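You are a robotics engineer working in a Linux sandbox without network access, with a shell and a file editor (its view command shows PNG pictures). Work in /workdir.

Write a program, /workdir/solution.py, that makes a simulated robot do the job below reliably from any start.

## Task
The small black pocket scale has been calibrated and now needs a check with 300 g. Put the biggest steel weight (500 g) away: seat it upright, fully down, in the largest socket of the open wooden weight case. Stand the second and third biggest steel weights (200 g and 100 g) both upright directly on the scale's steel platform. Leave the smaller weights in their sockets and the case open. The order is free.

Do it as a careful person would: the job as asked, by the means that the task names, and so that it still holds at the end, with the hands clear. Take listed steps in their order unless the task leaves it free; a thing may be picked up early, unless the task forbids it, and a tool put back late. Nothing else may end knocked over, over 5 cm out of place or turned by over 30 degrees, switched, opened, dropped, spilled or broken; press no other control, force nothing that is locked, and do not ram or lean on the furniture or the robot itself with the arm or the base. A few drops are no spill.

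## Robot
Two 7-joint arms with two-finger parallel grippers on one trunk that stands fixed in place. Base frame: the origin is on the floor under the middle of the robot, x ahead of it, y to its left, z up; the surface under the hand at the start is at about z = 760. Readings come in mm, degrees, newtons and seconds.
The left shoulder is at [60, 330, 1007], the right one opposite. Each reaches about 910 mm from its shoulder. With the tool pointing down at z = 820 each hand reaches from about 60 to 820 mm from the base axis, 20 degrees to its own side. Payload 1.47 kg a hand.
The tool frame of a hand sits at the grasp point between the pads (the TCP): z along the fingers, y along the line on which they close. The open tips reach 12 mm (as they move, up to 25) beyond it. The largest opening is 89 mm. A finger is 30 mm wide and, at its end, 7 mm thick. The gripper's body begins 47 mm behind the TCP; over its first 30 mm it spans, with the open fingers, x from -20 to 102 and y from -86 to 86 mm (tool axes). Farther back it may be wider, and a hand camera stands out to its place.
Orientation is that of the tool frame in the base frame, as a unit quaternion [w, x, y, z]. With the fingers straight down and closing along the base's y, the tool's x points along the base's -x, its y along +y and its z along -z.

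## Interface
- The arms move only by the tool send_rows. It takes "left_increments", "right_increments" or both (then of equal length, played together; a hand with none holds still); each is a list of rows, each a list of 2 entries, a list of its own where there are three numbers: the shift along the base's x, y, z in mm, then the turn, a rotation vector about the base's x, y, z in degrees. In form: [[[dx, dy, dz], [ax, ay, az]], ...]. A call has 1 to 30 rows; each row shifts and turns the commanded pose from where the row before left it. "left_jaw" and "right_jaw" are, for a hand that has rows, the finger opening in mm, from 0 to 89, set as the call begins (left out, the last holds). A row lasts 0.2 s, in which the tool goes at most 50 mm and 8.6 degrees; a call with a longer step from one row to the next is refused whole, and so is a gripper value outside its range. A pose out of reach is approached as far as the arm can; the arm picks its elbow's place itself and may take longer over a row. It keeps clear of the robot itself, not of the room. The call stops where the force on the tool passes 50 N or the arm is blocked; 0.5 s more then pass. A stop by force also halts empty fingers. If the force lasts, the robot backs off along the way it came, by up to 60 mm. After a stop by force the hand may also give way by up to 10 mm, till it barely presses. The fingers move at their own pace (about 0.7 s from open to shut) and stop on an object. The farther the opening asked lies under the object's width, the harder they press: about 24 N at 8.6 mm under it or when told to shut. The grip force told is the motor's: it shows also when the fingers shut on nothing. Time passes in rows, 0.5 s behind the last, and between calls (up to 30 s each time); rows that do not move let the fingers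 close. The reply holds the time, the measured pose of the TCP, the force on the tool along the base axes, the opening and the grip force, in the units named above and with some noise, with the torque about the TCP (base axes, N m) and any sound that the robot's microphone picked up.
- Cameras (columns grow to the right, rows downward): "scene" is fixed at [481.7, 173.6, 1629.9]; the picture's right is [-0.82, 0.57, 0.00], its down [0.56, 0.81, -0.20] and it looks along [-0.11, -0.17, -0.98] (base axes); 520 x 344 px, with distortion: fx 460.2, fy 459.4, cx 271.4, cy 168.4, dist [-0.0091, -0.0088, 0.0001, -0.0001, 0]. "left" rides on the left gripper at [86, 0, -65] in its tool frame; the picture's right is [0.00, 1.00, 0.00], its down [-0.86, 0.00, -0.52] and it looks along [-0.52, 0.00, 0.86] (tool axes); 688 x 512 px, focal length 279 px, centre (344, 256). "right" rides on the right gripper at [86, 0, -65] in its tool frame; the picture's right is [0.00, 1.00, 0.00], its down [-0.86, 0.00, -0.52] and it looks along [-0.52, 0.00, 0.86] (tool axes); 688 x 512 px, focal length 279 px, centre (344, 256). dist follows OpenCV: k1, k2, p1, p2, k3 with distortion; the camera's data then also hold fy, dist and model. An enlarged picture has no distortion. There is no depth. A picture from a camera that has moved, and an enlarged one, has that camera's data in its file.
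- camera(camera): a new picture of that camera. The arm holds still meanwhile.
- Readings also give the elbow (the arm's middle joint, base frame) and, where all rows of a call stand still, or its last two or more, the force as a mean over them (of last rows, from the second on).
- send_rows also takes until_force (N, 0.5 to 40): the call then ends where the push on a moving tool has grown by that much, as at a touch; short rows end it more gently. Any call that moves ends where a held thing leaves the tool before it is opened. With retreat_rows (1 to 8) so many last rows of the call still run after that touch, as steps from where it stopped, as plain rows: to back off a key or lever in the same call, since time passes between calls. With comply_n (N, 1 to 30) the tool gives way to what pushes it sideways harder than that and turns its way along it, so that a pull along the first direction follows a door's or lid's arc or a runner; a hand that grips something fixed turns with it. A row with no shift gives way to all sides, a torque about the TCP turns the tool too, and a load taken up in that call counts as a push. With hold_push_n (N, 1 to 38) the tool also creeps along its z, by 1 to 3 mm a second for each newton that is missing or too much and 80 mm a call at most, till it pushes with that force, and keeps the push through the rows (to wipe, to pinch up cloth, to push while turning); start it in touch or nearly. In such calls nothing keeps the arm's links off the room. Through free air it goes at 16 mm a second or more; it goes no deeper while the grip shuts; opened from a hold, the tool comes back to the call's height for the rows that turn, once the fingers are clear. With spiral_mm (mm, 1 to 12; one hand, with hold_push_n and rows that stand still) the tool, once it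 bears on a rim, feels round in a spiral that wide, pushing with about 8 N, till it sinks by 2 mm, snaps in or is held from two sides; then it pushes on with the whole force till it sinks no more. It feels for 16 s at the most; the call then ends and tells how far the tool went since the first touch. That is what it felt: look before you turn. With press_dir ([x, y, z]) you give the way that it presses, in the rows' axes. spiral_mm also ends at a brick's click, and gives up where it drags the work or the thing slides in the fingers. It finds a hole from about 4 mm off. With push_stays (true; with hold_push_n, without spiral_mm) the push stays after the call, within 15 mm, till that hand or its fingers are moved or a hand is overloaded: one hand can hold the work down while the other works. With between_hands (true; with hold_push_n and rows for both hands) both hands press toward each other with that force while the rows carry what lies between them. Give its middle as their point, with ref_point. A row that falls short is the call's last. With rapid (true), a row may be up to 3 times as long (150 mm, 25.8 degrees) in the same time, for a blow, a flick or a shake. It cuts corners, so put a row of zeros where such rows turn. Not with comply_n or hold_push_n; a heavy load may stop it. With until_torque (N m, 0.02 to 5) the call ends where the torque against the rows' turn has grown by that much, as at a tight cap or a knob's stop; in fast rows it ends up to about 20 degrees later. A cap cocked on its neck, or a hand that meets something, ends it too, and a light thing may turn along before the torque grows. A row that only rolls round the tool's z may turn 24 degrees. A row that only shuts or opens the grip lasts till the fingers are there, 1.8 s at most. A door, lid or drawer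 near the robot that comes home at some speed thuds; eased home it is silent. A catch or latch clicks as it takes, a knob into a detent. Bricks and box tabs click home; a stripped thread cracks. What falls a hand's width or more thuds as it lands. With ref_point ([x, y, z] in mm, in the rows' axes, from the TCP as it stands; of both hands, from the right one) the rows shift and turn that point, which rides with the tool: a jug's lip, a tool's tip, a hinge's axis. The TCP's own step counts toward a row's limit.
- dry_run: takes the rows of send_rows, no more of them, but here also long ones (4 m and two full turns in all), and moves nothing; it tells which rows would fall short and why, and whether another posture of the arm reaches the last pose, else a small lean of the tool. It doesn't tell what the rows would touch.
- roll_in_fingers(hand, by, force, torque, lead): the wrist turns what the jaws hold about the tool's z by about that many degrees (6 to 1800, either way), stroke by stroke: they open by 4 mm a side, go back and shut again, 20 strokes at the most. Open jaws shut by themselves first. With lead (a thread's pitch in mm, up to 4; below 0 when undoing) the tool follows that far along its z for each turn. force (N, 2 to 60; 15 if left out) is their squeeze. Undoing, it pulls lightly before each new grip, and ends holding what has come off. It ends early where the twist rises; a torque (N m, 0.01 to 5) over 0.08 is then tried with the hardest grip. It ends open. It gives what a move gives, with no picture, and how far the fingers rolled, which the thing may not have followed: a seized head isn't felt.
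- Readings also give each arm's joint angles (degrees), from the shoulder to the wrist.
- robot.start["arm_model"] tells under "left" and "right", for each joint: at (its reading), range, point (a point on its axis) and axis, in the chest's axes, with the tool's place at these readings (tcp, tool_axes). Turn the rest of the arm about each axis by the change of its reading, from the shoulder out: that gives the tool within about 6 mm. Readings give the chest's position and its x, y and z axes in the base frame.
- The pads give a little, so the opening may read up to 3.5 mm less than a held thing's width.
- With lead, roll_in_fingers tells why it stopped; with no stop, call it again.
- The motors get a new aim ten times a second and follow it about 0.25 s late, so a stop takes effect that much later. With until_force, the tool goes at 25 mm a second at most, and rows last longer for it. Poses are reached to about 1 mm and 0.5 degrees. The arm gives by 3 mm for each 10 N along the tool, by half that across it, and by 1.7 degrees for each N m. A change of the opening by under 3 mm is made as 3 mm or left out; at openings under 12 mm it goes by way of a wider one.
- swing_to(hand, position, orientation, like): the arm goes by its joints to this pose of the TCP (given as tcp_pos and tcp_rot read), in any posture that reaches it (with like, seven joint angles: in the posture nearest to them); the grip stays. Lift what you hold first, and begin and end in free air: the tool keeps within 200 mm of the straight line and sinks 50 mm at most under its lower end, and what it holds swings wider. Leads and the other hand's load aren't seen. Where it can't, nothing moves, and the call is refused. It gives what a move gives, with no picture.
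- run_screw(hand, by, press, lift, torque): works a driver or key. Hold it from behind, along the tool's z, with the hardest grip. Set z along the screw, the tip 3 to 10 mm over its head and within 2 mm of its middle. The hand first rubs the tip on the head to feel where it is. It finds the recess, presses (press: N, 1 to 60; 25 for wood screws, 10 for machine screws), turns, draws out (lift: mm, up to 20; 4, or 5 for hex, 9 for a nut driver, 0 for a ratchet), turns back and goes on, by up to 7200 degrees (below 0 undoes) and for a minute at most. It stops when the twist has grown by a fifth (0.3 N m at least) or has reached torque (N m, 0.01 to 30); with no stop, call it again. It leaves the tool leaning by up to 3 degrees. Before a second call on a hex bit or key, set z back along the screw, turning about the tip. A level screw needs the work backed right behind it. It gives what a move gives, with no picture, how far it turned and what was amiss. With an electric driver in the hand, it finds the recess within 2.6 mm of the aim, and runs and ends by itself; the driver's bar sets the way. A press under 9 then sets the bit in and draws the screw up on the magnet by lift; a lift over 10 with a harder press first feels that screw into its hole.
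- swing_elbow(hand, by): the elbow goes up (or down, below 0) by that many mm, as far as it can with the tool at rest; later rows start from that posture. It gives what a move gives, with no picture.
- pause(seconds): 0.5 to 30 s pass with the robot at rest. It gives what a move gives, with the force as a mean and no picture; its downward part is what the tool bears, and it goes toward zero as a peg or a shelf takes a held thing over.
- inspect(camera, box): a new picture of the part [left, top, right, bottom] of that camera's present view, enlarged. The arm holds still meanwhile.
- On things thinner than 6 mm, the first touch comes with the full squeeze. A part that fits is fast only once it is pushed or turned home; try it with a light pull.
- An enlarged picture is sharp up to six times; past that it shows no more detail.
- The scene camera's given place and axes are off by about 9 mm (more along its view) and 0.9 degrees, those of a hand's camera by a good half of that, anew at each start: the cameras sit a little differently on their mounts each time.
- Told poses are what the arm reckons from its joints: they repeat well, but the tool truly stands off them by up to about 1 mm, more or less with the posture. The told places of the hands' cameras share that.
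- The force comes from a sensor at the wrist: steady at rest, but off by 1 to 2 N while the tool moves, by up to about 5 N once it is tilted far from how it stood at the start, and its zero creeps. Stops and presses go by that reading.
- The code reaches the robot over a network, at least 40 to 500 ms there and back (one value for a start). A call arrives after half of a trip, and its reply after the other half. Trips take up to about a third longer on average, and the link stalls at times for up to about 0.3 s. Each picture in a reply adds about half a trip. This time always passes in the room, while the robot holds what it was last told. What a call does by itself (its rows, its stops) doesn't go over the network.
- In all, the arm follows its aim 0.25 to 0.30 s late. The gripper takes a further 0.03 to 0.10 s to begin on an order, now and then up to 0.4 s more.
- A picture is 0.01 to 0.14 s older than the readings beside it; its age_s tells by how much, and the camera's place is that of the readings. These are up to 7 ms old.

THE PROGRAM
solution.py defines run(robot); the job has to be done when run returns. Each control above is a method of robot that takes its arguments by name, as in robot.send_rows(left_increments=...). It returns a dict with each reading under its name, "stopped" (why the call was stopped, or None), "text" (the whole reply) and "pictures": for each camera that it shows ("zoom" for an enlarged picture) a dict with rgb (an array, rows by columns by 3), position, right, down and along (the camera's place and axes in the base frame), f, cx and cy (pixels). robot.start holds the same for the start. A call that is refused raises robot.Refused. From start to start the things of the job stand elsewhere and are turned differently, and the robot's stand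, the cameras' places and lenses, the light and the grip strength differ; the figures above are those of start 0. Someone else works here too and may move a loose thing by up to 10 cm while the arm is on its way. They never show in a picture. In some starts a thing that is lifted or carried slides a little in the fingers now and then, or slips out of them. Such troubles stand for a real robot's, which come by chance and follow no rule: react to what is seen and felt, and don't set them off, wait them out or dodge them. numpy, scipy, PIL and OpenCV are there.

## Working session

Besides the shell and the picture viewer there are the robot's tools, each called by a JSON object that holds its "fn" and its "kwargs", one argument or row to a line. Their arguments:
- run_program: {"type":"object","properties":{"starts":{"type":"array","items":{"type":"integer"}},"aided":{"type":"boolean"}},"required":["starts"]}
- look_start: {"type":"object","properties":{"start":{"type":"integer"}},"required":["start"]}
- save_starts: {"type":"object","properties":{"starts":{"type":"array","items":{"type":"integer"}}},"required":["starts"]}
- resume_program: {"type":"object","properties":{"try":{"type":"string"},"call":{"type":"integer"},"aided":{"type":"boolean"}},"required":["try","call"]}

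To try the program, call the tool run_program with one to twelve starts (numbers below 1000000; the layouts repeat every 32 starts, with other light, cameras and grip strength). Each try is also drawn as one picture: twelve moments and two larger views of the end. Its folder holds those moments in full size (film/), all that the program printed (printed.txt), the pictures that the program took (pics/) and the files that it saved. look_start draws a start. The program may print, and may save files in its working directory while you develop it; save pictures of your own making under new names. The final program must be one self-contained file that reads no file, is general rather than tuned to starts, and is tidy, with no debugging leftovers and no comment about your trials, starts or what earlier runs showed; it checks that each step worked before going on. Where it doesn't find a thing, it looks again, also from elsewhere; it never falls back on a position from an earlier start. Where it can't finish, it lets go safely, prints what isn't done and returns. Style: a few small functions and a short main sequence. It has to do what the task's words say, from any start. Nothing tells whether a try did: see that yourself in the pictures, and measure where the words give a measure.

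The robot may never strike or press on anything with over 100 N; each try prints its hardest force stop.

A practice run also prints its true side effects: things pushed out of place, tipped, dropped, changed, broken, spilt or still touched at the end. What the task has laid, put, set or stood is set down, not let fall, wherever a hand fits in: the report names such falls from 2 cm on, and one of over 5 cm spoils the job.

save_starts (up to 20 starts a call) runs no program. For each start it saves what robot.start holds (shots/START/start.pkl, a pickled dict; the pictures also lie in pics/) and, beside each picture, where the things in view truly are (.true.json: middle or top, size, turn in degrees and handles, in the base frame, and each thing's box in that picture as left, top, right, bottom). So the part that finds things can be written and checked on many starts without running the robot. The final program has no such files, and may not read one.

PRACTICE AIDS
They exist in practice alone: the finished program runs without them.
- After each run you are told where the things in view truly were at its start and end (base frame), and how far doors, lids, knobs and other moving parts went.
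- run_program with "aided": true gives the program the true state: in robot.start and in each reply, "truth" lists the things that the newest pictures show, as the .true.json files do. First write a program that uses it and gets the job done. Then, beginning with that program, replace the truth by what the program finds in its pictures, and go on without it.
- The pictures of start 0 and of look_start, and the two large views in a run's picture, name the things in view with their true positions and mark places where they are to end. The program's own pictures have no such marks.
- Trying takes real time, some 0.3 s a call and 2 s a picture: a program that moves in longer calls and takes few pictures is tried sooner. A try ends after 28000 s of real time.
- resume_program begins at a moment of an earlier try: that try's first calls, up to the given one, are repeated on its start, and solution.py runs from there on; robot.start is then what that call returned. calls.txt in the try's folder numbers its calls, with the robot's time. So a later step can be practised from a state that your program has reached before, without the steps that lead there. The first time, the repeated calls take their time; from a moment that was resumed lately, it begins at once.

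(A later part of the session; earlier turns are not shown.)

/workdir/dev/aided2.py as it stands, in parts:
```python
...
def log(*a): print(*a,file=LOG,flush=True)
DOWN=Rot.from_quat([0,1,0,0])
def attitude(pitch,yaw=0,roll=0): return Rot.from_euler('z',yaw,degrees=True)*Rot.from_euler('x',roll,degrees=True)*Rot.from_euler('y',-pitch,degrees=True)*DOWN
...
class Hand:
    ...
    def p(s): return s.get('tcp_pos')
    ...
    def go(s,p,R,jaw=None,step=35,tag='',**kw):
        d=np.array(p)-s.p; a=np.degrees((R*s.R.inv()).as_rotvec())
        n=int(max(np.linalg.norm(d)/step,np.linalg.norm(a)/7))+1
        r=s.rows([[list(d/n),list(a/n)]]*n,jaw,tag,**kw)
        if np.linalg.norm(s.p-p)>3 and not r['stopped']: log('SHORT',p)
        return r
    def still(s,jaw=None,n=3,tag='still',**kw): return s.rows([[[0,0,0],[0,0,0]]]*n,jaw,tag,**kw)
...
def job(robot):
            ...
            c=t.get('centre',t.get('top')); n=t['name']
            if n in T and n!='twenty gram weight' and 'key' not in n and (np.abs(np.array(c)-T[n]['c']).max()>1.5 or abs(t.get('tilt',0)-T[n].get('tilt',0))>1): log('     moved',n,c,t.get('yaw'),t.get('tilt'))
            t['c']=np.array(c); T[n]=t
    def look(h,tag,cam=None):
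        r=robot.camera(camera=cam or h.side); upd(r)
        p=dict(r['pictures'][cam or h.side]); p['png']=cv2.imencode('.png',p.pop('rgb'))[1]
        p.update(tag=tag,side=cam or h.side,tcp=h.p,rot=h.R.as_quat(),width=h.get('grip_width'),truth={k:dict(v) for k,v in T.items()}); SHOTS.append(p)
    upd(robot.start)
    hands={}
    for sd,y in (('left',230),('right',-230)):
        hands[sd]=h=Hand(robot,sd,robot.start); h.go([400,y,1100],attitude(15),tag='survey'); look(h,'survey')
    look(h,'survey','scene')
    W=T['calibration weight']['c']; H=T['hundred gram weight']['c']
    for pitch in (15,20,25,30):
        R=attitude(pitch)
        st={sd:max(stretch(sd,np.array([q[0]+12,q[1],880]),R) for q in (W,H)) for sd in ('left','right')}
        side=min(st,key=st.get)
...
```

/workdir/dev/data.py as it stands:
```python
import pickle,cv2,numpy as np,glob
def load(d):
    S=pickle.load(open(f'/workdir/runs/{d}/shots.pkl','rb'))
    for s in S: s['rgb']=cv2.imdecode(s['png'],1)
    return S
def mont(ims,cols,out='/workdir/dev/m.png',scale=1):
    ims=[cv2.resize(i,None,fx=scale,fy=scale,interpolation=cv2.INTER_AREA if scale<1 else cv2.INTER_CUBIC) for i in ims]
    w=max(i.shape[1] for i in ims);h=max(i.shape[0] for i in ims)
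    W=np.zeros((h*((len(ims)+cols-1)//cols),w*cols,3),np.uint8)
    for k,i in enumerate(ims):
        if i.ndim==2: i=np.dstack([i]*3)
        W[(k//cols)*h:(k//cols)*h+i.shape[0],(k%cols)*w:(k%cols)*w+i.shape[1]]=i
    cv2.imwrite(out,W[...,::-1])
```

View /workdir/dev/m.png

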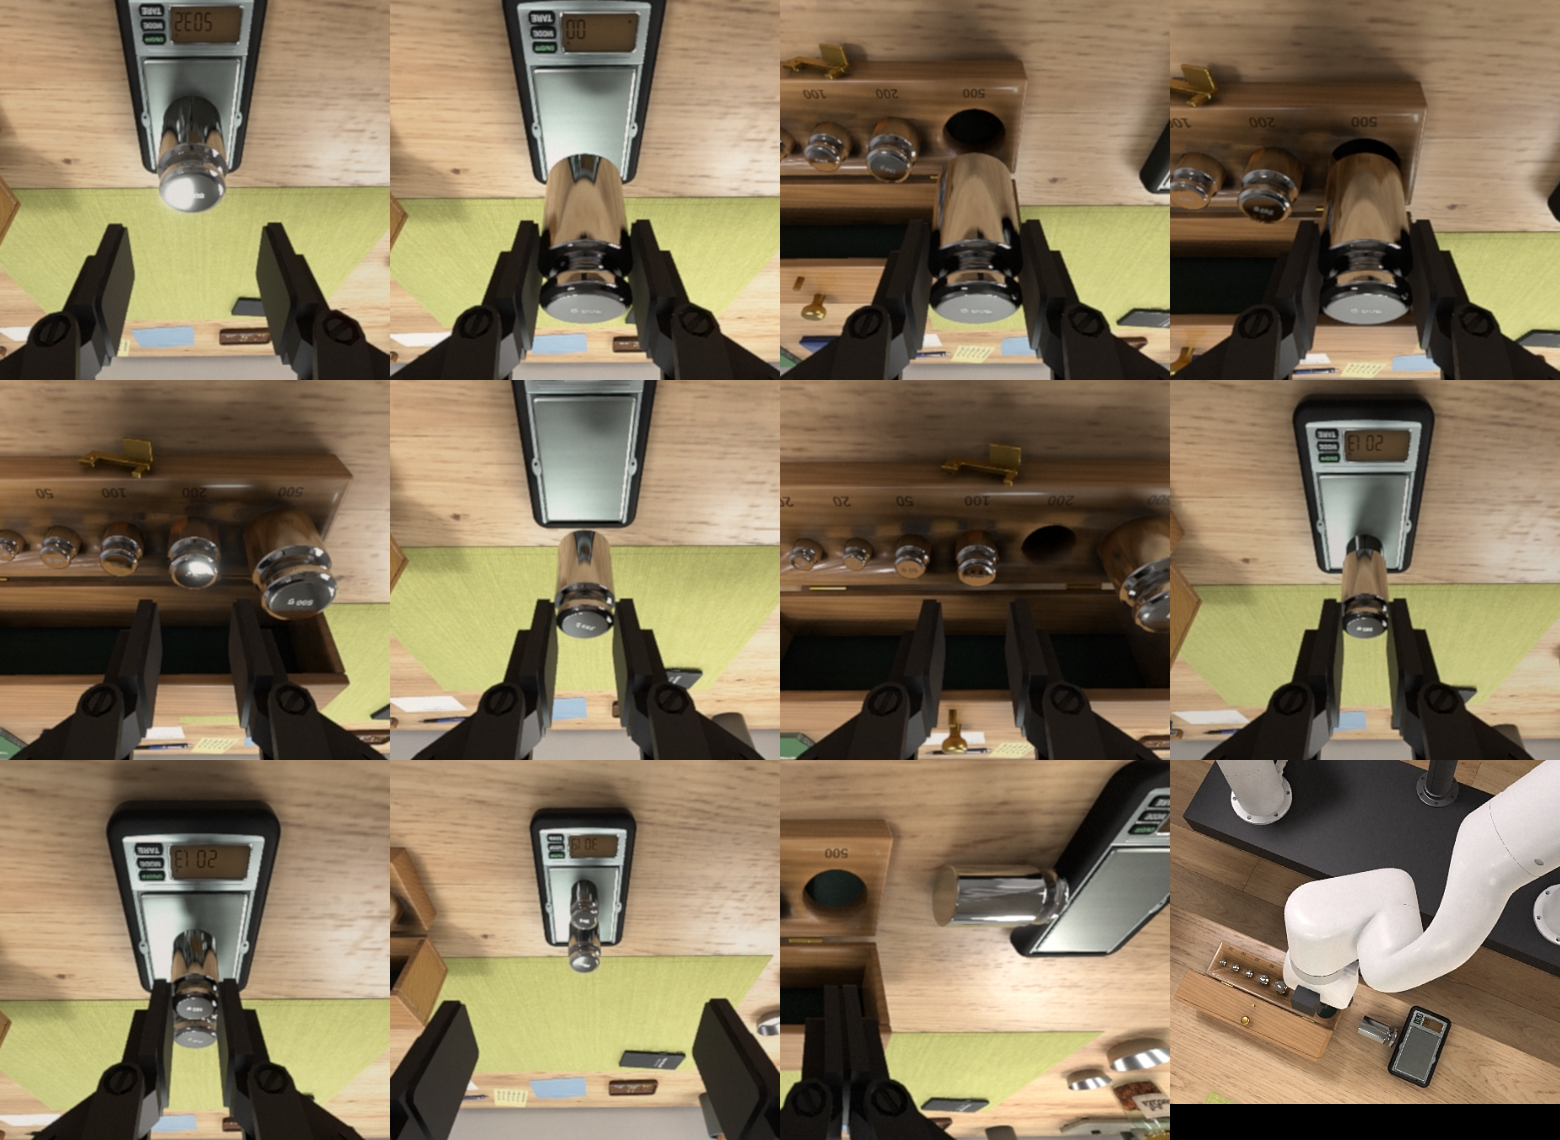

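```bash
cd /workdir/dev; cat > cal.py <<'E'
from data import *
from scipy.spatial.transform import Rotation as Rot
from scipy.optimize import least_squares
import itertools,time
np.set_printoptions(precision=2,suppress=True,linewidth=160)
class View:
    def __init__(s,p,fix=np.zeros(6)):
        s.__dict__.update(p); s.A0=np.array([p['right'],p['down'],p['along']]); s.set(fix)
    def set(s,fix):
        u,_,vt=np.linalg.svd(s.A0); A=u@vt
        s.A=Rot.from_rotvec(np.radians(fix[3:6])).as_matrix().T@A; s.o=s.position+fix[:3]@A; return s
    def px(s,P):
        c=(np.asarray(P)-s.o)@s.A.T; return c[...,:2]/np.maximum(c[...,2:],1)*s.f+[s.cx-.5,s.cy-.5]
    def hit(s,uv,z):
        d=np.c_[(uv-[s.cx-.5,s.cy-.5])/s.f,np.ones(len(uv))]@s.A; return s.o+d*((z-s.o[2])/d[:,2:])
    def plan(s,c,half,z,res,img=None):
        xs=np.arange(-half[0],half[0],res)+c[0]; ys=np.arange(-half[1],half[1],res)+c[1]
        P=np.stack(np.broadcast_arrays(xs[:,None],ys[None],z),-1); uv=s.px(P).astype('f4')
        return cv2.remap(s.rgb if img is None else img,uv,None,cv2.INTER_LINEAR),P,uv
def grain(v,c):
    g=np.log(v.rgb.astype('f4').sum(2)+30); g[290:]=np.nan
    im,P,uv=v.plan(c,(200,260),760,1.0,g); ok=np.isfinite(im)&(im>1); im=np.where(ok,im,0).astype('f4')
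    ok=cv2.erode(ok.astype('u1'),np.ones((13,13)))>0
    return (cv2.GaussianBlur(im,(0,0),1)-cv2.GaussianBlur(im,(0,0),3))*ok,ok,P
def match(a,b,c):
    A,oa,P=grain(a,c); B,ob,_=grain(b,c); out=[]; h,m=16,12
    for i in range(h+m,A.shape[0]-h-m,20):
        for j in range(h+m,A.shape[1]-h-m,20):
            if not (oa[i-h:i+h,j-h:j+h].all() and ob[i-h:i+h,j-h:j+h].all()): continue
            t=A[i-h:i+h+1,j-h:j+h+1]
            s=cv2.matchTemplate(B[i-h-m:i+h+m+1,j-h-m:j+h+m+1],t,cv2.TM_CCOEFF_NORMED)
            k,l=np.unravel_index(s.argmax(),s.shape)
            if s[k,l]<0.6 or not(0<k<2*m and 0<l<2*m) or t.std()>0.05: continue
            q=s[k-1:k+2,l-1:l+2]; g=np.array([q[2,1]-q[0,1],q[1,2]-q[1,0]])/2; x=(q[2,2]+q[0,0]-q[0,2]-q[2,0])/4
            H=-np.array([[q[2,1]+q[0,1]-2*q[1,1],x],[x,q[1,2]+q[1,0]-2*q[1,1]]])
            if np.linalg.eigvalsh(H)[0]<0.01: continue
            d=np.linalg.solve(H,g)+[k-m,l-m]
            out.append(np.r_[a.px(P[i,j]),b.px(P[i,j]+[*d,0])])
    return np.array(out).reshape(-1,4)
def calibrate(V,c,verbose=False,free=True):
    x=np.zeros(7)
    for it in range(2):
        for v in V: v.set(x)
        M=[(a,b,match(a,b,c)) for a,b in itertools.combinations(V,2)]
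        def res(x):
            for v in V: v.set(x)
            return np.concatenate([(a.hit(m[:,:2],760+x[6])-b.hit(m[:,2:],760+x[6]))[:,:2].ravel() for a,b,m in M]+[x/[10,10,10,1,1,1,10 if free else .01]*.3])
        r=least_squares(res,x,loss='cauchy',f_scale=1.0 if it==0 else .5); x=r.x
    res(x)
    if verbose: print([len(m) for a,b,m in M],np.median(np.abs(r.fun)))
    return x
if __name__=='__main__':
    out={}
    for s in (1,2,3,5,7,15,16,29,30):
        S=load(f'008_start{s}'); C=[p for p in S if p['tag']=='calib']
        T=S[0]['truth']; c=(T['calibration weight']['c']+T['hundred gram weight']['c'])/2-[40,0,0]
        t=time.time(); x=calibrate([View(p) for p in C],c,True); out[s]=x; print(s,C[0]['side'],x,time.time()-t)
        print('      z fixed',calibrate([View(p) for p in C],c,free=False))
        print('      sub    ',calibrate([View(C[i]) for i in (0,1,5)],c,free=False))
    pickle.dump(out,open('fix.pkl','wb'))
E
python3 cal.py
```

```text
[113, 144, 157, 125, 162, 84, 84, 73, 89, 131, 118, 132, 123, 128, 121] 0.22092760290342994
1 right [-1.77  5.78 -1.16 -0.34  0.26  0.44 -0.33] 3.0209109783172607
      z fixed [-1.77  5.79 -1.19 -0.34  0.26  0.43 -0.32]
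      sub     [-2.43  6.2  -2.06 -0.31  0.5  -0.09  0.  ]
[109, 146, 160, 143, 152, 91, 100, 85, 88, 144, 136, 133, 141, 133, 124] 0.33660867288074314
2 right [-2.77  2.65 -6.5  -0.07 -0.1  -0.4  -1.07] 2.9032087326049805
      z fixed [-2.77  2.65 -6.51 -0.07 -0.1  -0.4  -1.07]
      sub     [-4.86  2.24 -8.42 -0.29  0.46 -1.15  0.  ]
[39, 25, 29, 13, 50, 16, 25, 11, 26, 15, 13, 20, 14, 25, 16] 0.3492055942892378
3 right [-0.35 -0.73  8.49 -0.23  0.27  0.24 -0.56] 2.5896975994110107
      z fixed [-0.08 -0.54  7.43 -0.31  0.25  0.2  -0.01]
      sub     [-0.85 -1.44  8.75 -0.37  0.28  0.56  0.  ]
[100, 151, 176, 129, 158, 90, 100, 76, 88, 151, 130, 138, 121, 139, 126] 0.3579489667595226
5 right [-1.47 -1.34 -7.53 -0.29 -0.27 -0.14 -0.95] 2.8297483921051025
      z fixed [-1.47 -1.34 -7.53 -0.29 -0.27 -0.14 -0.94]
      sub     [-0.3   0.25 -6.62 -0.03 -0.85  0.91  0.  ]
[139, 146, 167, 123, 154, 110, 120, 104, 116, 124, 133, 140, 117, 128, 122] 0.27190481666993094
7 left [-8.08  0.1   0.07  0.35 -0.24  0.3  -1.07] 2.9902713298797607
      z fixed [-8.09  0.09  0.07  0.35 -0.24  0.3  -1.07]
      sub     [-8.86  1.5  -1.48  0.43  0.17 -0.27  0.  ]
[24, 37, 35, 25, 64, 21, 17, 22, 23, 21, 31, 37, 18, 36, 25] 0.3878871591153228
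15 left [-5.61  3.55  3.82 -0.26  0.1   0.33 -0.  ] 2.7435436248779297
      z fixed [-5.61  3.53  3.83 -0.27  0.09  0.33  0.  ]
      sub     [-4.91  3.7   6.9  -0.03 -0.21  0.97  0.  ]
[94, 138, 152, 131, 138, 82, 85, 80, 83, 129, 125, 129, 128, 124, 124] 0.23450390491723283
16 right [ 1.54 -1.29  4.98  0.25  0.02 -0.28 -1.52] 2.8967995643615723
      z fixed [ 1.54 -1.28  4.98  0.25  0.02 -0.28 -1.52]
      sub     [ 1.14 -1.01  5.34  0.2  -0.03 -0.04 -0.  ]
[131, 147, 166, 131, 156, 107, 106, 99, 108, 132, 131, 139, 120, 130, 125] 0.11013722820098337
29 left [-1.05 -1.31 -0.98  0.36  0.37  0.07  0.21] 3.0313022136688232
      z fixed [-1.04 -1.31 -0.96  0.36  0.37  0.07  0.2 ]
      sub     [-0.96 -1.14 -0.33  0.44  0.36 -0.04 -0.  ]
[87, 148, 150, 125, 155, 82, 73, 75, 82, 136, 132, 140, 105, 121, 119] 0.1601590590464781
30 left [ 3.42  3.48 -2.97 -0.05 -0.37  0.47 -0.11] 2.951650381088257
      z fixed [ 3.4   3.48 -3.02 -0.06 -0.37  0.47 -0.09]
      sub     [ 3.19  3.7  -3.1  -0.01 -0.31  0.44 -0.  ]
```

```bash
cd /workdir/dev; cat > fing.py <<'E'
from cal import *
F=pickle.load(open('fix.pkl','rb'))
def ext(w): return np.sqrt(55**2-(w/2-9)**2)-29.9
ims=[]
for s,tag in ((29,'calib'),(29,'near38'),(29,'near22'),(2,'calib'),(2,'near38'),(2,'near22')):
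    S=load(f'008_start{s}'); p=[p for p in S if p['tag']==tag][0]; v=View(p,F[s]); R=Rot.from_quat(p['rot']); w=float(p['width']); e=ext(w)
    L=lambda q:v.px(R.apply(np.array(q,float))+p['tcp'])
    c=L([15,-w/2,e]).astype(int); x0,y0=c[0]-75,c[1]-25; k=4
    im=cv2.resize((255*(v.rgb[y0:y0+150,x0:x0+130]/255)**.6).astype('u1'),None,fx=k,fy=k,interpolation=cv2.INTER_CUBIC)
    for a,b in (([15,0,0],[-15,0,0]),([15,0,0],[15,0,-38]),([-15,0,0],[-15,0,-38]),([15,0,0],[15,-7,0]),([15,-7,0],[15,-7,-7.5]),([15,-13,-7.5],[15,-13,-38])):
        for t in np.linspace(0,1,9):
            q=(L(np.array(a)*t+np.array(b)*(1-t)+[0,-w/2,e])-[x0,y0]+.5)*k-.5; cv2.circle(im,tuple(np.round(q).astype(int)),1,(255,0,0),-1)
    ims.append(im)
mont(ims,3)
S=load('008_start29')
for p in S[::3]:
    R=Rot.from_quat(p['rot']); print(p['tag'],R.inv().apply(p['position']-p['tcp']),R.inv().apply(p['along'])*57.3,R.inv().apply(p['right'])*57.3,p['age_s'])
E
python3 fing.py
```

```text
survey [ 86.02  -0.51 -64.78] [-29.52   0.02  49.11] [ 0.07 57.3   0.02] 0.027
calib [ 86.44  -0.41 -64.66] [-29.7    0.09  49.  ] [ 0.07 57.3  -0.08] 0.045
calib [ 85.72  -0.77 -64.42] [-29.66   0.02  49.03] [-0.   57.3  -0.02] 0.042
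over38 [ 86.82  -0.51 -64.86] [-29.67   0.19  49.02] [ 0.08 57.3  -0.17] 0.027
grip38 [ 86.22  -0.4  -64.73] [-29.66   0.06  49.02] [ 0.06 57.3  -0.03] 0.034
lower38 [ 85.85  -0.3  -64.6 ] [-29.63   0.06  49.05] [ 0.09 57.3  -0.02] 0.028
near28 [ 86.46  -0.1  -64.66] [-29.67   0.03  49.02] [ 0.05 57.3  -0.  ] 0.037
lift28 [ 86.08  -0.39 -64.46] [-29.65   0.08  49.03] [ 0.07 57.3  -0.05] 0.039
up28 [ 85.73  -0.17 -64.7 ] [-29.61  -0.01  49.06] [ 0.09 57.3   0.07] 0.029
close22 [ 85.88   0.36 -64.53] [-29.7    0.01  49.  ] [-0.01 57.3  -0.02] 0.029
carry22 [ 86.1    0.02 -64.49] [-29.69   0.01  49.01] [ 0.07 57.3   0.02] 0.034
end [ 86.    -0.18 -64.46] [-29.63  -0.08  49.04] [-0.07 57.3   0.05] 0.029
```

View /workdir/dev/m.png

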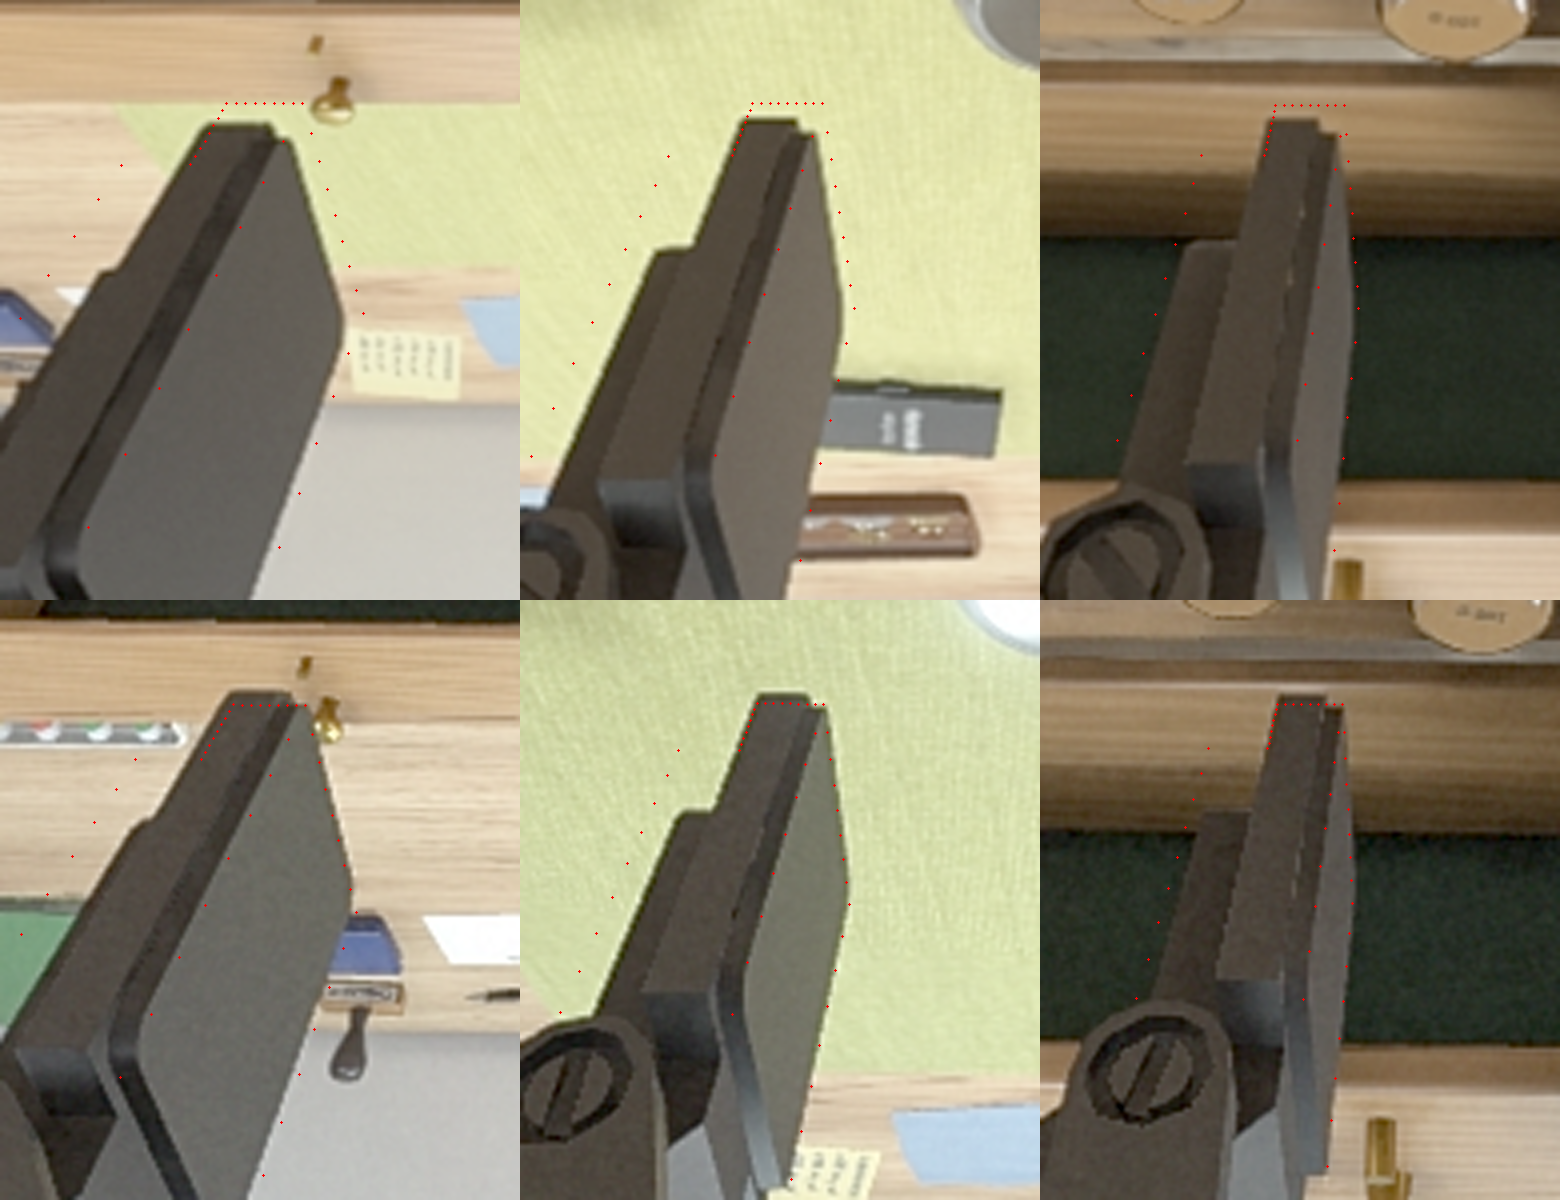

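```bash
cd /workdir/dev; cat > fing2.py <<'E'
from cal import *
from scipy.ndimage import map_coordinates, gaussian_filter
F=pickle.load(open('fix.pkl','rb'))
def ext(w): return np.sqrt(55**2-(w/2-9)**2)-29.9
def lines(m):
    a,dz,t,dp,b,t0=m
    return [([a,2.8,dz],[a,6,dz]),([a,t,dz-2.5],[a,t,dz-12]),([-10,t0,dp],[10,t0,dp]),([-b,t0,-18],[-b,t0,-5])]
def pts(m,w):
    P=[];T=[]
    for s in (-1,1):
        for a,b in lines(m):
            a=np.array(a);b=np.array(b); u=np.linspace(0,1,6)[:,None]
            P.append((a+(b-a)*u+[0,w/2,ext(w)])*[1,s,1]); T.append(np.tile((b-a)*[1,s,1],(6,1)))
    return np.vstack(P),np.vstack(T)
m0=np.array([16,0,7,-.3,15,0.])
D=[]
for s in F:
    S=load(f'008_start{s}'); side=[p for p in S if p['tag']=='calib'][0]['side']; S=[p for p in S if p['side']==side]
    mo=np.mean([Rot.from_quat(p['rot']).inv().apply(p['position']-p['tcp']) for p in S],0)
    ma=np.mean([Rot.from_quat(p['rot']).inv().apply([p['right'],p['down'],p['along']]) for p in S],0)
    print(s,side,mo,ma[2]*57.3)
    for p in S:
        if p['tag'] in ('survey','over38','near38','close38','end','up22','up28'):
            q=dict(p,position=mo,right=ma[0],down=ma[1],along=ma[2]); v=View(q,F[s]); v.run=s
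            v.g=gaussian_filter(v.rgb.astype('f4').mean(2),.7); D.append(v)
runs=list(F); x=np.r_[m0,np.concatenate([F[s][:3] for s in runs])]
def setx(x):
    for v in D: k=runs.index(v.run); v.set(np.r_[x[6+3*k:9+3*k],F[v.run][3:6]])
for it,rad in enumerate((7,3,2)):
    setx(x); O=[]
    for v in D:
        P,T=pts(x[:6],float(v.width)); uv=v.px(P); t=v.px(P+T*.01)-uv; n=t[:,::-1]*[1,-1]; n/=np.linalg.norm(n,axis=1)[:,None]
        inside=v.px(np.c_[0*P[:,0]+5,np.sign(P[:,1])*(v.width/2+3),0*P[:,0]+ext(v.width)-10]); n*=np.sign(((uv-inside)*n).sum(1))[:,None]
        d=np.arange(-rad-.5,rad+.6,.1); q=uv[:,None]+d[None,:,None]*n[:,None]
        pr=map_coordinates(v.g,[q[...,1],q[...,0]],order=3); g=np.gradient(pr,axis=1)*10; k=g.argmax(1)
        O.append((uv+n*d[k][:,None],n,(g.max(1)>12)&(k>3)&(k<len(d)-4)))
    def res(x,split=False):
        setx(x); r=[((v.px(pts(x[:6],float(v.width))[0])-e)*n).sum(1)*ok for v,(e,n,ok) in zip(D,O)]
        if split: return r
        return np.concatenate(r+[(x[6:]-np.concatenate([F[s][:3] for s in runs]))*.3])
    x=least_squares(res,x,loss='soft_l1',f_scale=.3).x
    print(x[:6],np.median(np.abs(res(x))))
for k,s in enumerate(runs): print(s,x[6+3*k:9+3*k],x[6+3*k:9+3*k]-F[s][:3])
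r=res(x,True)
for tag in ('survey','over38','near38','up28','up22','end'):
    print(tag,np.mean([q.reshape(8,6).mean(1) for q,v in zip(r,D) if v.tag==tag],0),np.std([q.reshape(8,6).mean(1) for q,v in zip(r,D) if v.tag==tag],0))
pickle.dump({s:np.r_[x[6+3*k:9+3*k],F[s][3:]] for k,s in enumerate(runs)},open('fix2.pkl','wb'))
E
python3 fing2.py
```

```text
1 right [ 86.2    0.34 -64.09] [-29.62  -0.02  49.05]
2 right [ 86.81   0.18 -64.26] [-29.58   0.05  49.08]
3 right [ 86.61   0.2  -64.31] [-29.6   -0.01  49.06]
5 right [ 86.15   0.09 -64.23] [-29.65   0.04  49.03]
7 left [ 86.68  -0.07 -64.73] [-29.62   0.03  49.05]
15 left [ 86.09  -0.27 -64.41] [-29.69  -0.03  49.01]
16 right [ 86.66   0.25 -64.34] [-29.67  -0.03  49.02]
29 left [ 86.14  -0.22 -64.58] [-29.64   0.02  49.04]
30 left [ 86.42  -0.58 -64.4 ] [-29.68  -0.02  49.01]
[16.94 -0.82  6.89  0.34 13.54  0.09] 0.1854516267305278
[16.37 -2.33  6.88 -1.13 14.13  0.08] 0.19277549363968466
[16.35 -2.34  6.89 -1.16 14.12  0.07] 0.1941476090056259
1 [-1.18  5.19 -1.29] [ 0.6  -0.59 -0.13]
2 [-2.9   4.04 -8.35] [-0.12  1.39 -1.85]
3 [-1.35  1.08  9.07] [-1.    1.81  0.58]
5 [-2.21 -1.55 -6.43] [-0.74 -0.21  1.1 ]
7 [-7.36  0.26 -0.74] [ 0.72  0.16 -0.81]
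15 [-5.27  3.07  4.1 ] [ 0.35 -0.48  0.28]
16 [ 1.12 -0.94  4.47] [-0.42  0.34 -0.51]
29 [-0.71 -2.34 -0.27] [ 0.34 -1.03  0.71]
30 [ 3.89  3.19 -2.98] [ 0.47 -0.29 -0.01]
survey [-0.03 -0.19  0.16  0.02 -0.03 -0.11  0.06  0.13] [0.45 0.16 0.13 0.39 0.5  0.12 0.23 0.26]
over38 [ 0.04  0.09 -0.12 -0.14 -0.03  0.1  -0.13 -0.07] [0.39 0.17 0.16 0.28 0.31 0.14 0.16 0.22]
near38 [ 0.02  0.11 -0.08 -0.14 -0.1   0.1  -0.11 -0.01] [0.28 0.18 0.13 0.24 0.23 0.19 0.16 0.12]
up28 [ 0.29 -0.21  0.19  0.09  0.11 -0.11  0.09  0.2 ] [0.21 0.26 0.15 0.18 0.13 0.22 0.26 0.21]
up22 [ 0.08 -0.08  0.1   0.01 -0.04 -0.   -0.01  0.07] [0.22 0.26 0.13 0.13 0.21 0.24 0.15 0.13]
end [ 0.   -0.03  0.04 -0.05 -0.21 -0.07 -0.01  0.08] [0.5  0.11 0.21 0.32 0.36 0.22 0.19 0.25]
```

```bash
cd /workdir; python3 - <<'E'
s=open('dev/aided2.py').read()
s=s[:s.index("    hands={}")]+'''    o=Hand(robot,'right',robot.start); o.go([300,-450,1100],DOWN)
    h=Hand(robot,'left',o.r); R=attitude(15)
    h.go([500,196,950],R); c=h.p.copy(); rng=np.random.default_rng(0); base=h.p.copy(); 
    def mv(d,n=1,z=0):
        nonlocal c
        d=np.array(d,float); before=h.p.copy(); c=c+d
        r=robot.send_rows(left_increments=[[list(d/n),[0,0,0]]]*n+[[[0,0,0],[0,0,0]]]*z); h.r=r
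        cam=robot.camera(camera='left')['pictures']['left'] if z==2 else None
        log('MV',d,n,z,'step err',np.round(h.p-before-d,1),'cum err',np.round(h.p-c,1),np.round(np.degrees((h.R*R.inv()).as_rotvec()),2),'' if cam is None else np.round(h.R.inv().apply(cam['position']-h.p),1))
    for d,n,z in [([0,0,0],1,0)]*2+[([0,1,0],1,0)]*3+[([0,-.5,0],1,0)]*4+[([.5,0,0],1,0)]*3+[([0,0,-20],2,0),([0,0,0],1,0),([0,0,20],2,0),([0,0,-20],2,2),([0,0,20],2,2),([0,60,0],2,2),([0,-60,0],2,2),([60,0,0],2,2),([-60,0,0],2,2),([0,0,-20],8,0),([0,0,20],8,0),([0,0,-20],8,0),([0,0,20],8,0),([0,0,0],5,0)]: mv(d,n,z)
    W=T['calibration weight']['c']; Q=attitude(45)
    h.go([W[0]-20,W[1],920],Q,jaw=89)
    h.go([W[0]-20,W[1],880],Q); h.still(); look(h,'side')
    z=robot.inspect(camera='left',box=[244,100,444,350])
'''
open('solution.py','w').write(s)
E
```

```text
(no output)
```

{"fn": "run_program", "kwargs": {
  "starts": [0],
  "aided": true
}}

```text
start 0: the program ran to its end; ended at 41 s after 39 calls; force stops 0; side effects: none; picture: runs/009_start0/film.png
truly, at the start (base frame, mm): calibration weight middle [534.0, 196.0, 814.0], turned -90.0 degrees; five hundred gram socket top [523.0, 25.0, 766.0], turned -90.0 degrees; two hundred gram weight middle [523.0, -22.0, 790.0], turned -109.0 degrees; pocket scale platform top [534.0, 196.0, 781.0], turned -90.0 degrees; hundred gram weight middle [523.0, -62.0, 788.0], turned -98.0 degrees; tare key middle [471.0, 176.0, 780.0], slid to -0.0 (shut 0.0, open 1.0); mode key middle [478.0, 176.0, 780.0], slid to -0.0 (shut 0.0, open 1.0); power key middle [484.0, 176.0, 779.0], slid to -0.0 (shut 0.0, open 1.0); pocket scale middle [520.0, 196.0, 771.0], turned -90.0 degrees; case hook middle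 [481.0, -57.0, 775.0], turned to 70.0 degrees (shut 0.0, open 70.0); weight case lid middle [591.0, -74.0, 820.0], turned to 92.0 degrees (shut 0.0, open 92.0); fifty gram weight middle [523.0, -96.0, 787.0], turned -87.0 degrees; twenty gram weight middle [523.0, -125.0, 787.0], turned -76.0 degrees; weight case middle [520.0, -74.0, 773.0], turned -90.0 degrees; twenty gram weight middle [523.0, -152.0, 787.0], turned -65.0 degrees; weighing dish middle [655.0, 325.0, 771.0], turned -90.0 degrees
truly, at the end (base frame, mm): calibration weight middle [534.0, 196.0, 814.0], turned -90.0 degrees; five hundred gram socket top [523.0, 25.0, 766.0], turned -90.0 degrees; two hundred gram weight middle [523.0, -22.0, 790.0], turned -109.0 degrees; pocket scale platform top [534.0, 196.0, 781.0], turned -90.0 degrees; hundred gram weight middle [523.0, -62.0, 788.0], turned -98.0 degrees; power key middle [484.0, 176.0, 779.0], slid to -0.0 (shut 0.0, open 1.0); mode key middle [478.0, 176.0, 780.0], slid to -0.0 (shut 0.0, open 1.0); pocket scale middle [520.0, 196.0, 771.0], turned -90.0 degrees; tare key middle [471.0, 176.0, 780.0], slid to -0.0 (shut 0.0, open 1.0); weighing dish middle [655.0, 325.0, 771.0], turned -90.0 degrees; case hook middle [481.0, -57.0, 775.0], turned to 70.0 degrees (shut 0.0, open 70.0); weight case lid middle [591.0, -74.0, 820.0], turned to 92.0 degrees (shut 0.0, open 92.0); small weighing dish middle [750.0, 325.0, 768.0], turned -90.0 degrees; weight case middle [520.0, -74.0, 773.0], turned -90.0 degrees; fifty gram weight middle [523.0, -96.0, 787.0], turned -87.0 degrees; twenty gram weight middle [523.0, -125.0, 787.0], turned -76.0 degrees
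truly, parts that move: tare key slides from 0 (shut) to 1 (open) mm: -0 at the start, -0 to -0 on the way, -0 at the end; mode key slides from 0 (shut) to 1 (open) mm: -0 at the start, -0 to -0 on the way, -0 at the end; power key slides from 0 (shut) to 1 (open) mm: -0 at the start, -0 to -0 on the way, -0 at the end; case hook turns from 0 (shut) to 70 (open) degrees: 70 at the start, 70 to 70 on the way, 70 at the end; weight case lid turns from 0 (shut) to 92 (open) degrees: 92 at the start, 92 to 92 on the way, 92 at the end
```

```bash
cd /workdir/runs/009_start0; grep MV log.txt; ls pics | grep zoom; python3 -c "
from PIL import Image
import glob
im=Image.open(sorted(glob.glob('pics/*zoom.png'))[-1]); print(im.size); im.resize((im.width*3//2,im.height*3//2),Image.LANCZOS).save('/workdir/dev/m.png')"; cat pics/*zoom.json
```

```text
MV [0. 0. 0.] 1 0 step err [-0.3  0.   0.2] cum err [-0.3  0.   0.2] [-0.14 -0.06  0.21] 
MV [0. 0. 0.] 1 0 step err [0.1 0.  0.1] cum err [-0.2  0.   0.3] [-0.14 -0.06  0.21] 
MV [0. 1. 0.] 1 0 step err [ 0. -1.  0.] cum err [-0.2 -1.   0.3] [-0.14 -0.06  0.21] 
MV [0. 1. 0.] 1 0 step err [ 0.5 -0.2 -0.1] cum err [ 0.3 -1.2  0.2] [-0.14 -0.06  0.21] 
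MV [0. 1. 0.] 1 0 step err [-0.1  0.4 -0.1] cum err [ 0.2 -0.8  0.1] [-0.24  0.05  0.08] 
MV [ 0.  -0.5  0. ] 1 0 step err [0.  0.4 0. ] cum err [ 0.2 -0.4  0.1] [-0.14 -0.06  0.21] 
MV [ 0.  -0.5  0. ] 1 0 step err [-0.8 -0.3 -0.1] cum err [-0.6 -0.7  0. ] [-0.14 -0.06  0.21] 
MV [ 0.  -0.5  0. ] 1 0 step err [ 0.9 -0.3  0.3] cum err [ 0.3 -1.   0.3] [-0.14  0.05  0.21] 
MV [ 0.  -0.5  0. ] 1 0 step err [0.  0.6 0. ] cum err [ 0.3 -0.4  0.3] [-0.14 -0.06  0.21] 
MV [0.5 0.  0. ] 1 0 step err [-0.5  0.   0. ] cum err [-0.2 -0.4  0.3] [-0.14 -0.06  0.21] 
MV [0.5 0.  0. ] 1 0 step err [ 0.3 -0.5 -0.2] cum err [ 0.1 -0.9  0.1] [-0.14  0.05  0.21] 
MV [0.5 0.  0. ] 1 0 step err [-0.5  0.   0. ] cum err [-0.4 -0.9  0.1] [-0.14  0.05  0.21] 
MV [  0.   0. -20.] 2 0 step err [0.4 0.8 0.5] cum err [ 0.  -0.1  0.6] [-0.14  0.05  0.21] 
MV [0. 0. 0.] 1 0 step err [-0.1 -0.1  0.2] cum err [-0.1 -0.2  0.8] [-0.14  0.05  0.21] 
MV [ 0.  0. 20.] 2 0 step err [0.1 0.3 0.2] cum err [0.  0.1 1. ] [-0.24 -0.06  0.08] 
MV [  0.   0. -20.] 2 2 step err [ 0.2 -0.7 -0.4] cum err [ 0.2 -0.6  0.6] [-0.14  0.05  0.21] [ 87.    0.2 -64.6]
MV [ 0.  0. 20.] 2 2 step err [-0.3  0.   0.1] cum err [-0.1 -0.6  0.7] [-0.24 -0.06  0.08] [ 86.8  -0.3 -64.8]
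MV [ 0. 60.  0.] 2 2 step err [-0.1  0.6 -0.3] cum err [-0.2  0.   0.4] [-0.24  0.05  0.08] [ 86.9  -0.4 -64.4]
MV [  0. -60.   0.] 2 2 step err [-0.3 -1.2  0.4] cum err [-0.5 -1.2  0.8] [-0.01 -0.06  0.11] [ 86.6   0.3 -64.5]
MV [60.  0.  0.] 2 2 step err [ 0.6  0.6 -0.5] cum err [ 0.1 -0.6  0.3] [0.11 0.07 0.01] [ 86.8   0.  -64.6]
MV [-60.   0.   0.] 2 2 step err [ 0.1 -0.4  0.8] cum err [ 0.2 -1.   1.1] [ 0.   -0.06  0.  ] [ 86.7   0.1 -64.5]
MV [  0.   0. -20.] 8 0 step err [ 0.   0.2 -0.6] cum err [ 0.2 -0.8  0.5] [0.   0.05 0.  ] 
MV [ 0.  0. 20.] 8 0 step err [-0.6 -0.2 -0.2] cum err [-0.4 -1.   0.3] [0.   0.05 0.  ] 
MV [  0.   0. -20.] 8 0 step err [ 0.   0.5 -0.1] cum err [-0.4 -0.5  0.2] [0.   0.05 0.  ] 
MV [ 0.  0. 20.] 8 0 step err [0.5 0.  0. ] cum err [ 0.1 -0.5  0.2] [0.   0.05 0.  ] 
MV [0. 0. 0.] 5 0 step err [ 0.   0.  -0.1] cum err [ 0.1 -0.5  0.1] [0.   0.05 0.  ] 
046_zoom.json
046_zoom.png
(688, 512)
{"position": [407.4, 196.0, 864.7], "right": [0.0033, 1.0, -0.0022], "down": [0.239, 0.0014, 0.9711], "along": [0.971, -0.0037, -0.239], "f": 572.2, "cx": 344.0, "cy": 319.5, "age_s": 0.032}
```

View /workdir/dev/m.png

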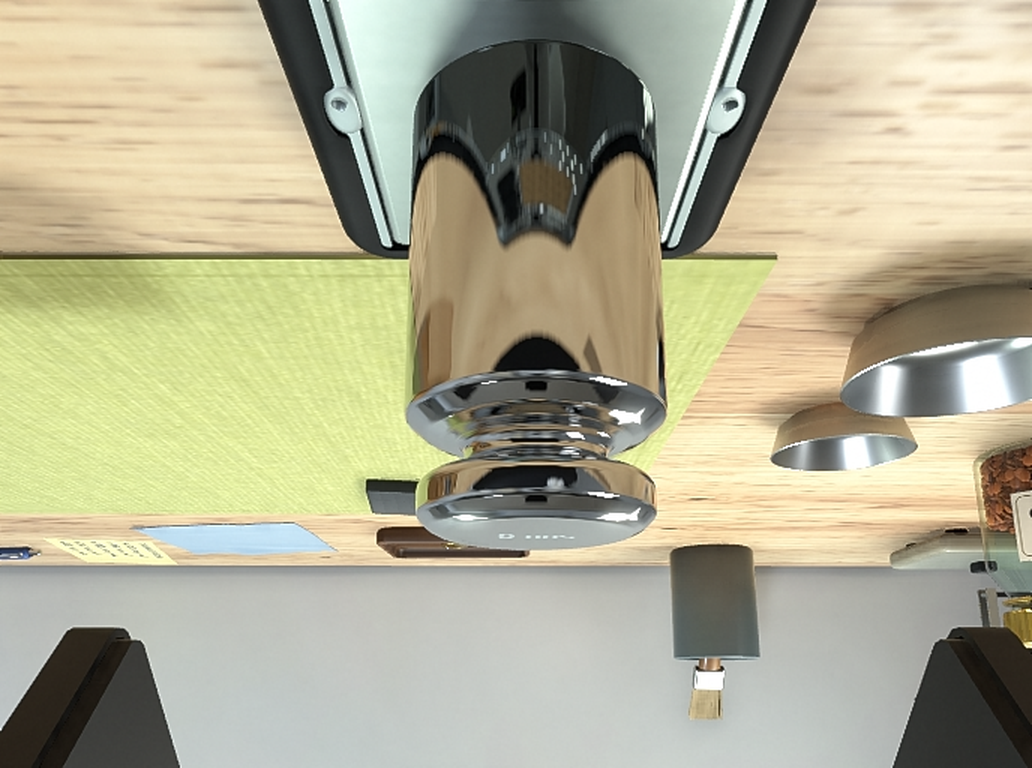

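```bash
cd /workdir/dev; cat > vis.py <<'E'
from cal import *
F=pickle.load(open('/workdir/dev/fix2.pkl','rb'))
def field(rgb,g0=.035):
    im=cv2.GaussianBlur(np.log(rgb.astype('f4')+25),(0,0),.7)
    gx=cv2.Scharr(im,-1,1,0)/32; gy=cv2.Scharr(im,-1,0,1)/32
    xx,yy,xy=(gx*gx).mean(2),(gy*gy).mean(2),(gx*gy).mean(2)
    m=np.sqrt(xx+yy)+1e-6
    return np.dstack([xx-yy,2*xy])/(m*(cv2.GaussianBlur(m,(0,0),2.5)+g0))[...,None]
def resp(v,P,T,E=None):
    uv=v.px(P); t=v.px(P+T*.05)-uv; t/=np.linalg.norm(t,axis=-1,keepdims=True)+1e-9
    sh=uv.shape[:-1]; e=cv2.remap(v.E if E is None else E,uv.reshape(-1,sh[-1],2).astype('f4'),None,cv2.INTER_LINEAR).reshape(*sh,2)
    return e[...,0]*(t[...,1]**2-t[...,0]**2)-e[...,1]*2*t[...,0]*t[...,1]
def views(tags,runs=None):
    for s in runs or F:
        S=load(f'008_start{s}'); side=[p for p in S if p['tag']=='calib'][0]['side']
        for p in S:
            if p['side']==side and p['tag'] in tags:
                v=View(p,F[s]); v.run=s; v.E=field(v.rgb); yield v
NAMES={38:'calibration weight',28:'two hundred gram weight',22:'hundred gram weight'}
def color(m,lo,hi): return cv2.applyColorMap((np.clip((m-lo)/(hi-lo),0,1)*255).astype('u1'),cv2.COLORMAP_TURBO)[...,::-1]
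E
cat > prof.py <<'E'
from vis import *
from scipy.ndimage import maximum_filter
rs=np.arange(.2,.56,.005); zs=np.arange(-.1,1.85,.005); ims=[]
for D,tags in ((38,('near38','close38','over38')),(28,('near28','close28','over28','lower38')),(22,('near22','close22','over22','close28'))):
    acc=np.zeros((2,len(zs),len(rs))); n=0
    for v in views(tags):
        t=v.truth[NAMES[D]]; c=np.r_[t['c'][:2],t['foot_top_z'][0]]; a0=np.arctan2(*(v.o-c)[1::-1])
        for k,an in enumerate((np.linspace(-1.7,1.7,24),np.linspace(1.5,2*np.pi-1.5,24))):
            a=an+a0; u=np.c_[np.cos(a),np.sin(a),0*a]; T=np.c_[-np.sin(a),np.cos(a),0*a]
            P=c+D*rs[None,:,None,None]*u+D*zs[:,None,None,None]*np.array([0,0,1])
            acc[k]+=resp(v,P,T).mean(-1)
        n+=1
    acc/=n
    for k in (0,1):
        m=acc[k]; pk=np.argwhere((m==maximum_filter(m,7))&(m>.45)); print(D,'near far'.split()[k],[(round(float(rs[j]),3),round(float(zs[i]),3),round(float(m[i,j]),2)) for i,j in pk])
        ims.append(color(m[::-1],0,1.2))
mont(ims,6,scale=2)
E
python3 prof.py
```

```text
38 near [(0.49, -0.005, 1.21), (0.49, 1.285, 0.57), (0.44, 1.56, 0.65), (0.445, 1.665, 0.56), (0.34, 1.72, 0.64), (0.405, 1.73, 0.47)]
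38 far [(0.435, 1.67, 0.8), (0.34, 1.745, 0.93)]
28 near [(0.51, 0.655, 0.59), (0.51, 0.82, 0.52), (0.495, 1.23, 0.7), (0.425, 1.565, 0.6), (0.415, 1.635, 0.52), (0.39, 1.715, 0.53), (0.335, 1.72, 0.66)]
28 far [(0.335, 1.68, 0.63), (0.4, 1.69, 0.7), (0.33, 1.735, 0.61)]
22 near [(0.52, 0.75, 0.57), (0.49, 1.21, 0.57), (0.44, 1.215, 0.56), (0.48, 1.265, 0.57), (0.405, 1.655, 0.51), (0.38, 1.725, 0.51), (0.365, 1.775, 0.51)]
22 far [(0.37, 1.745, 0.66)]
```

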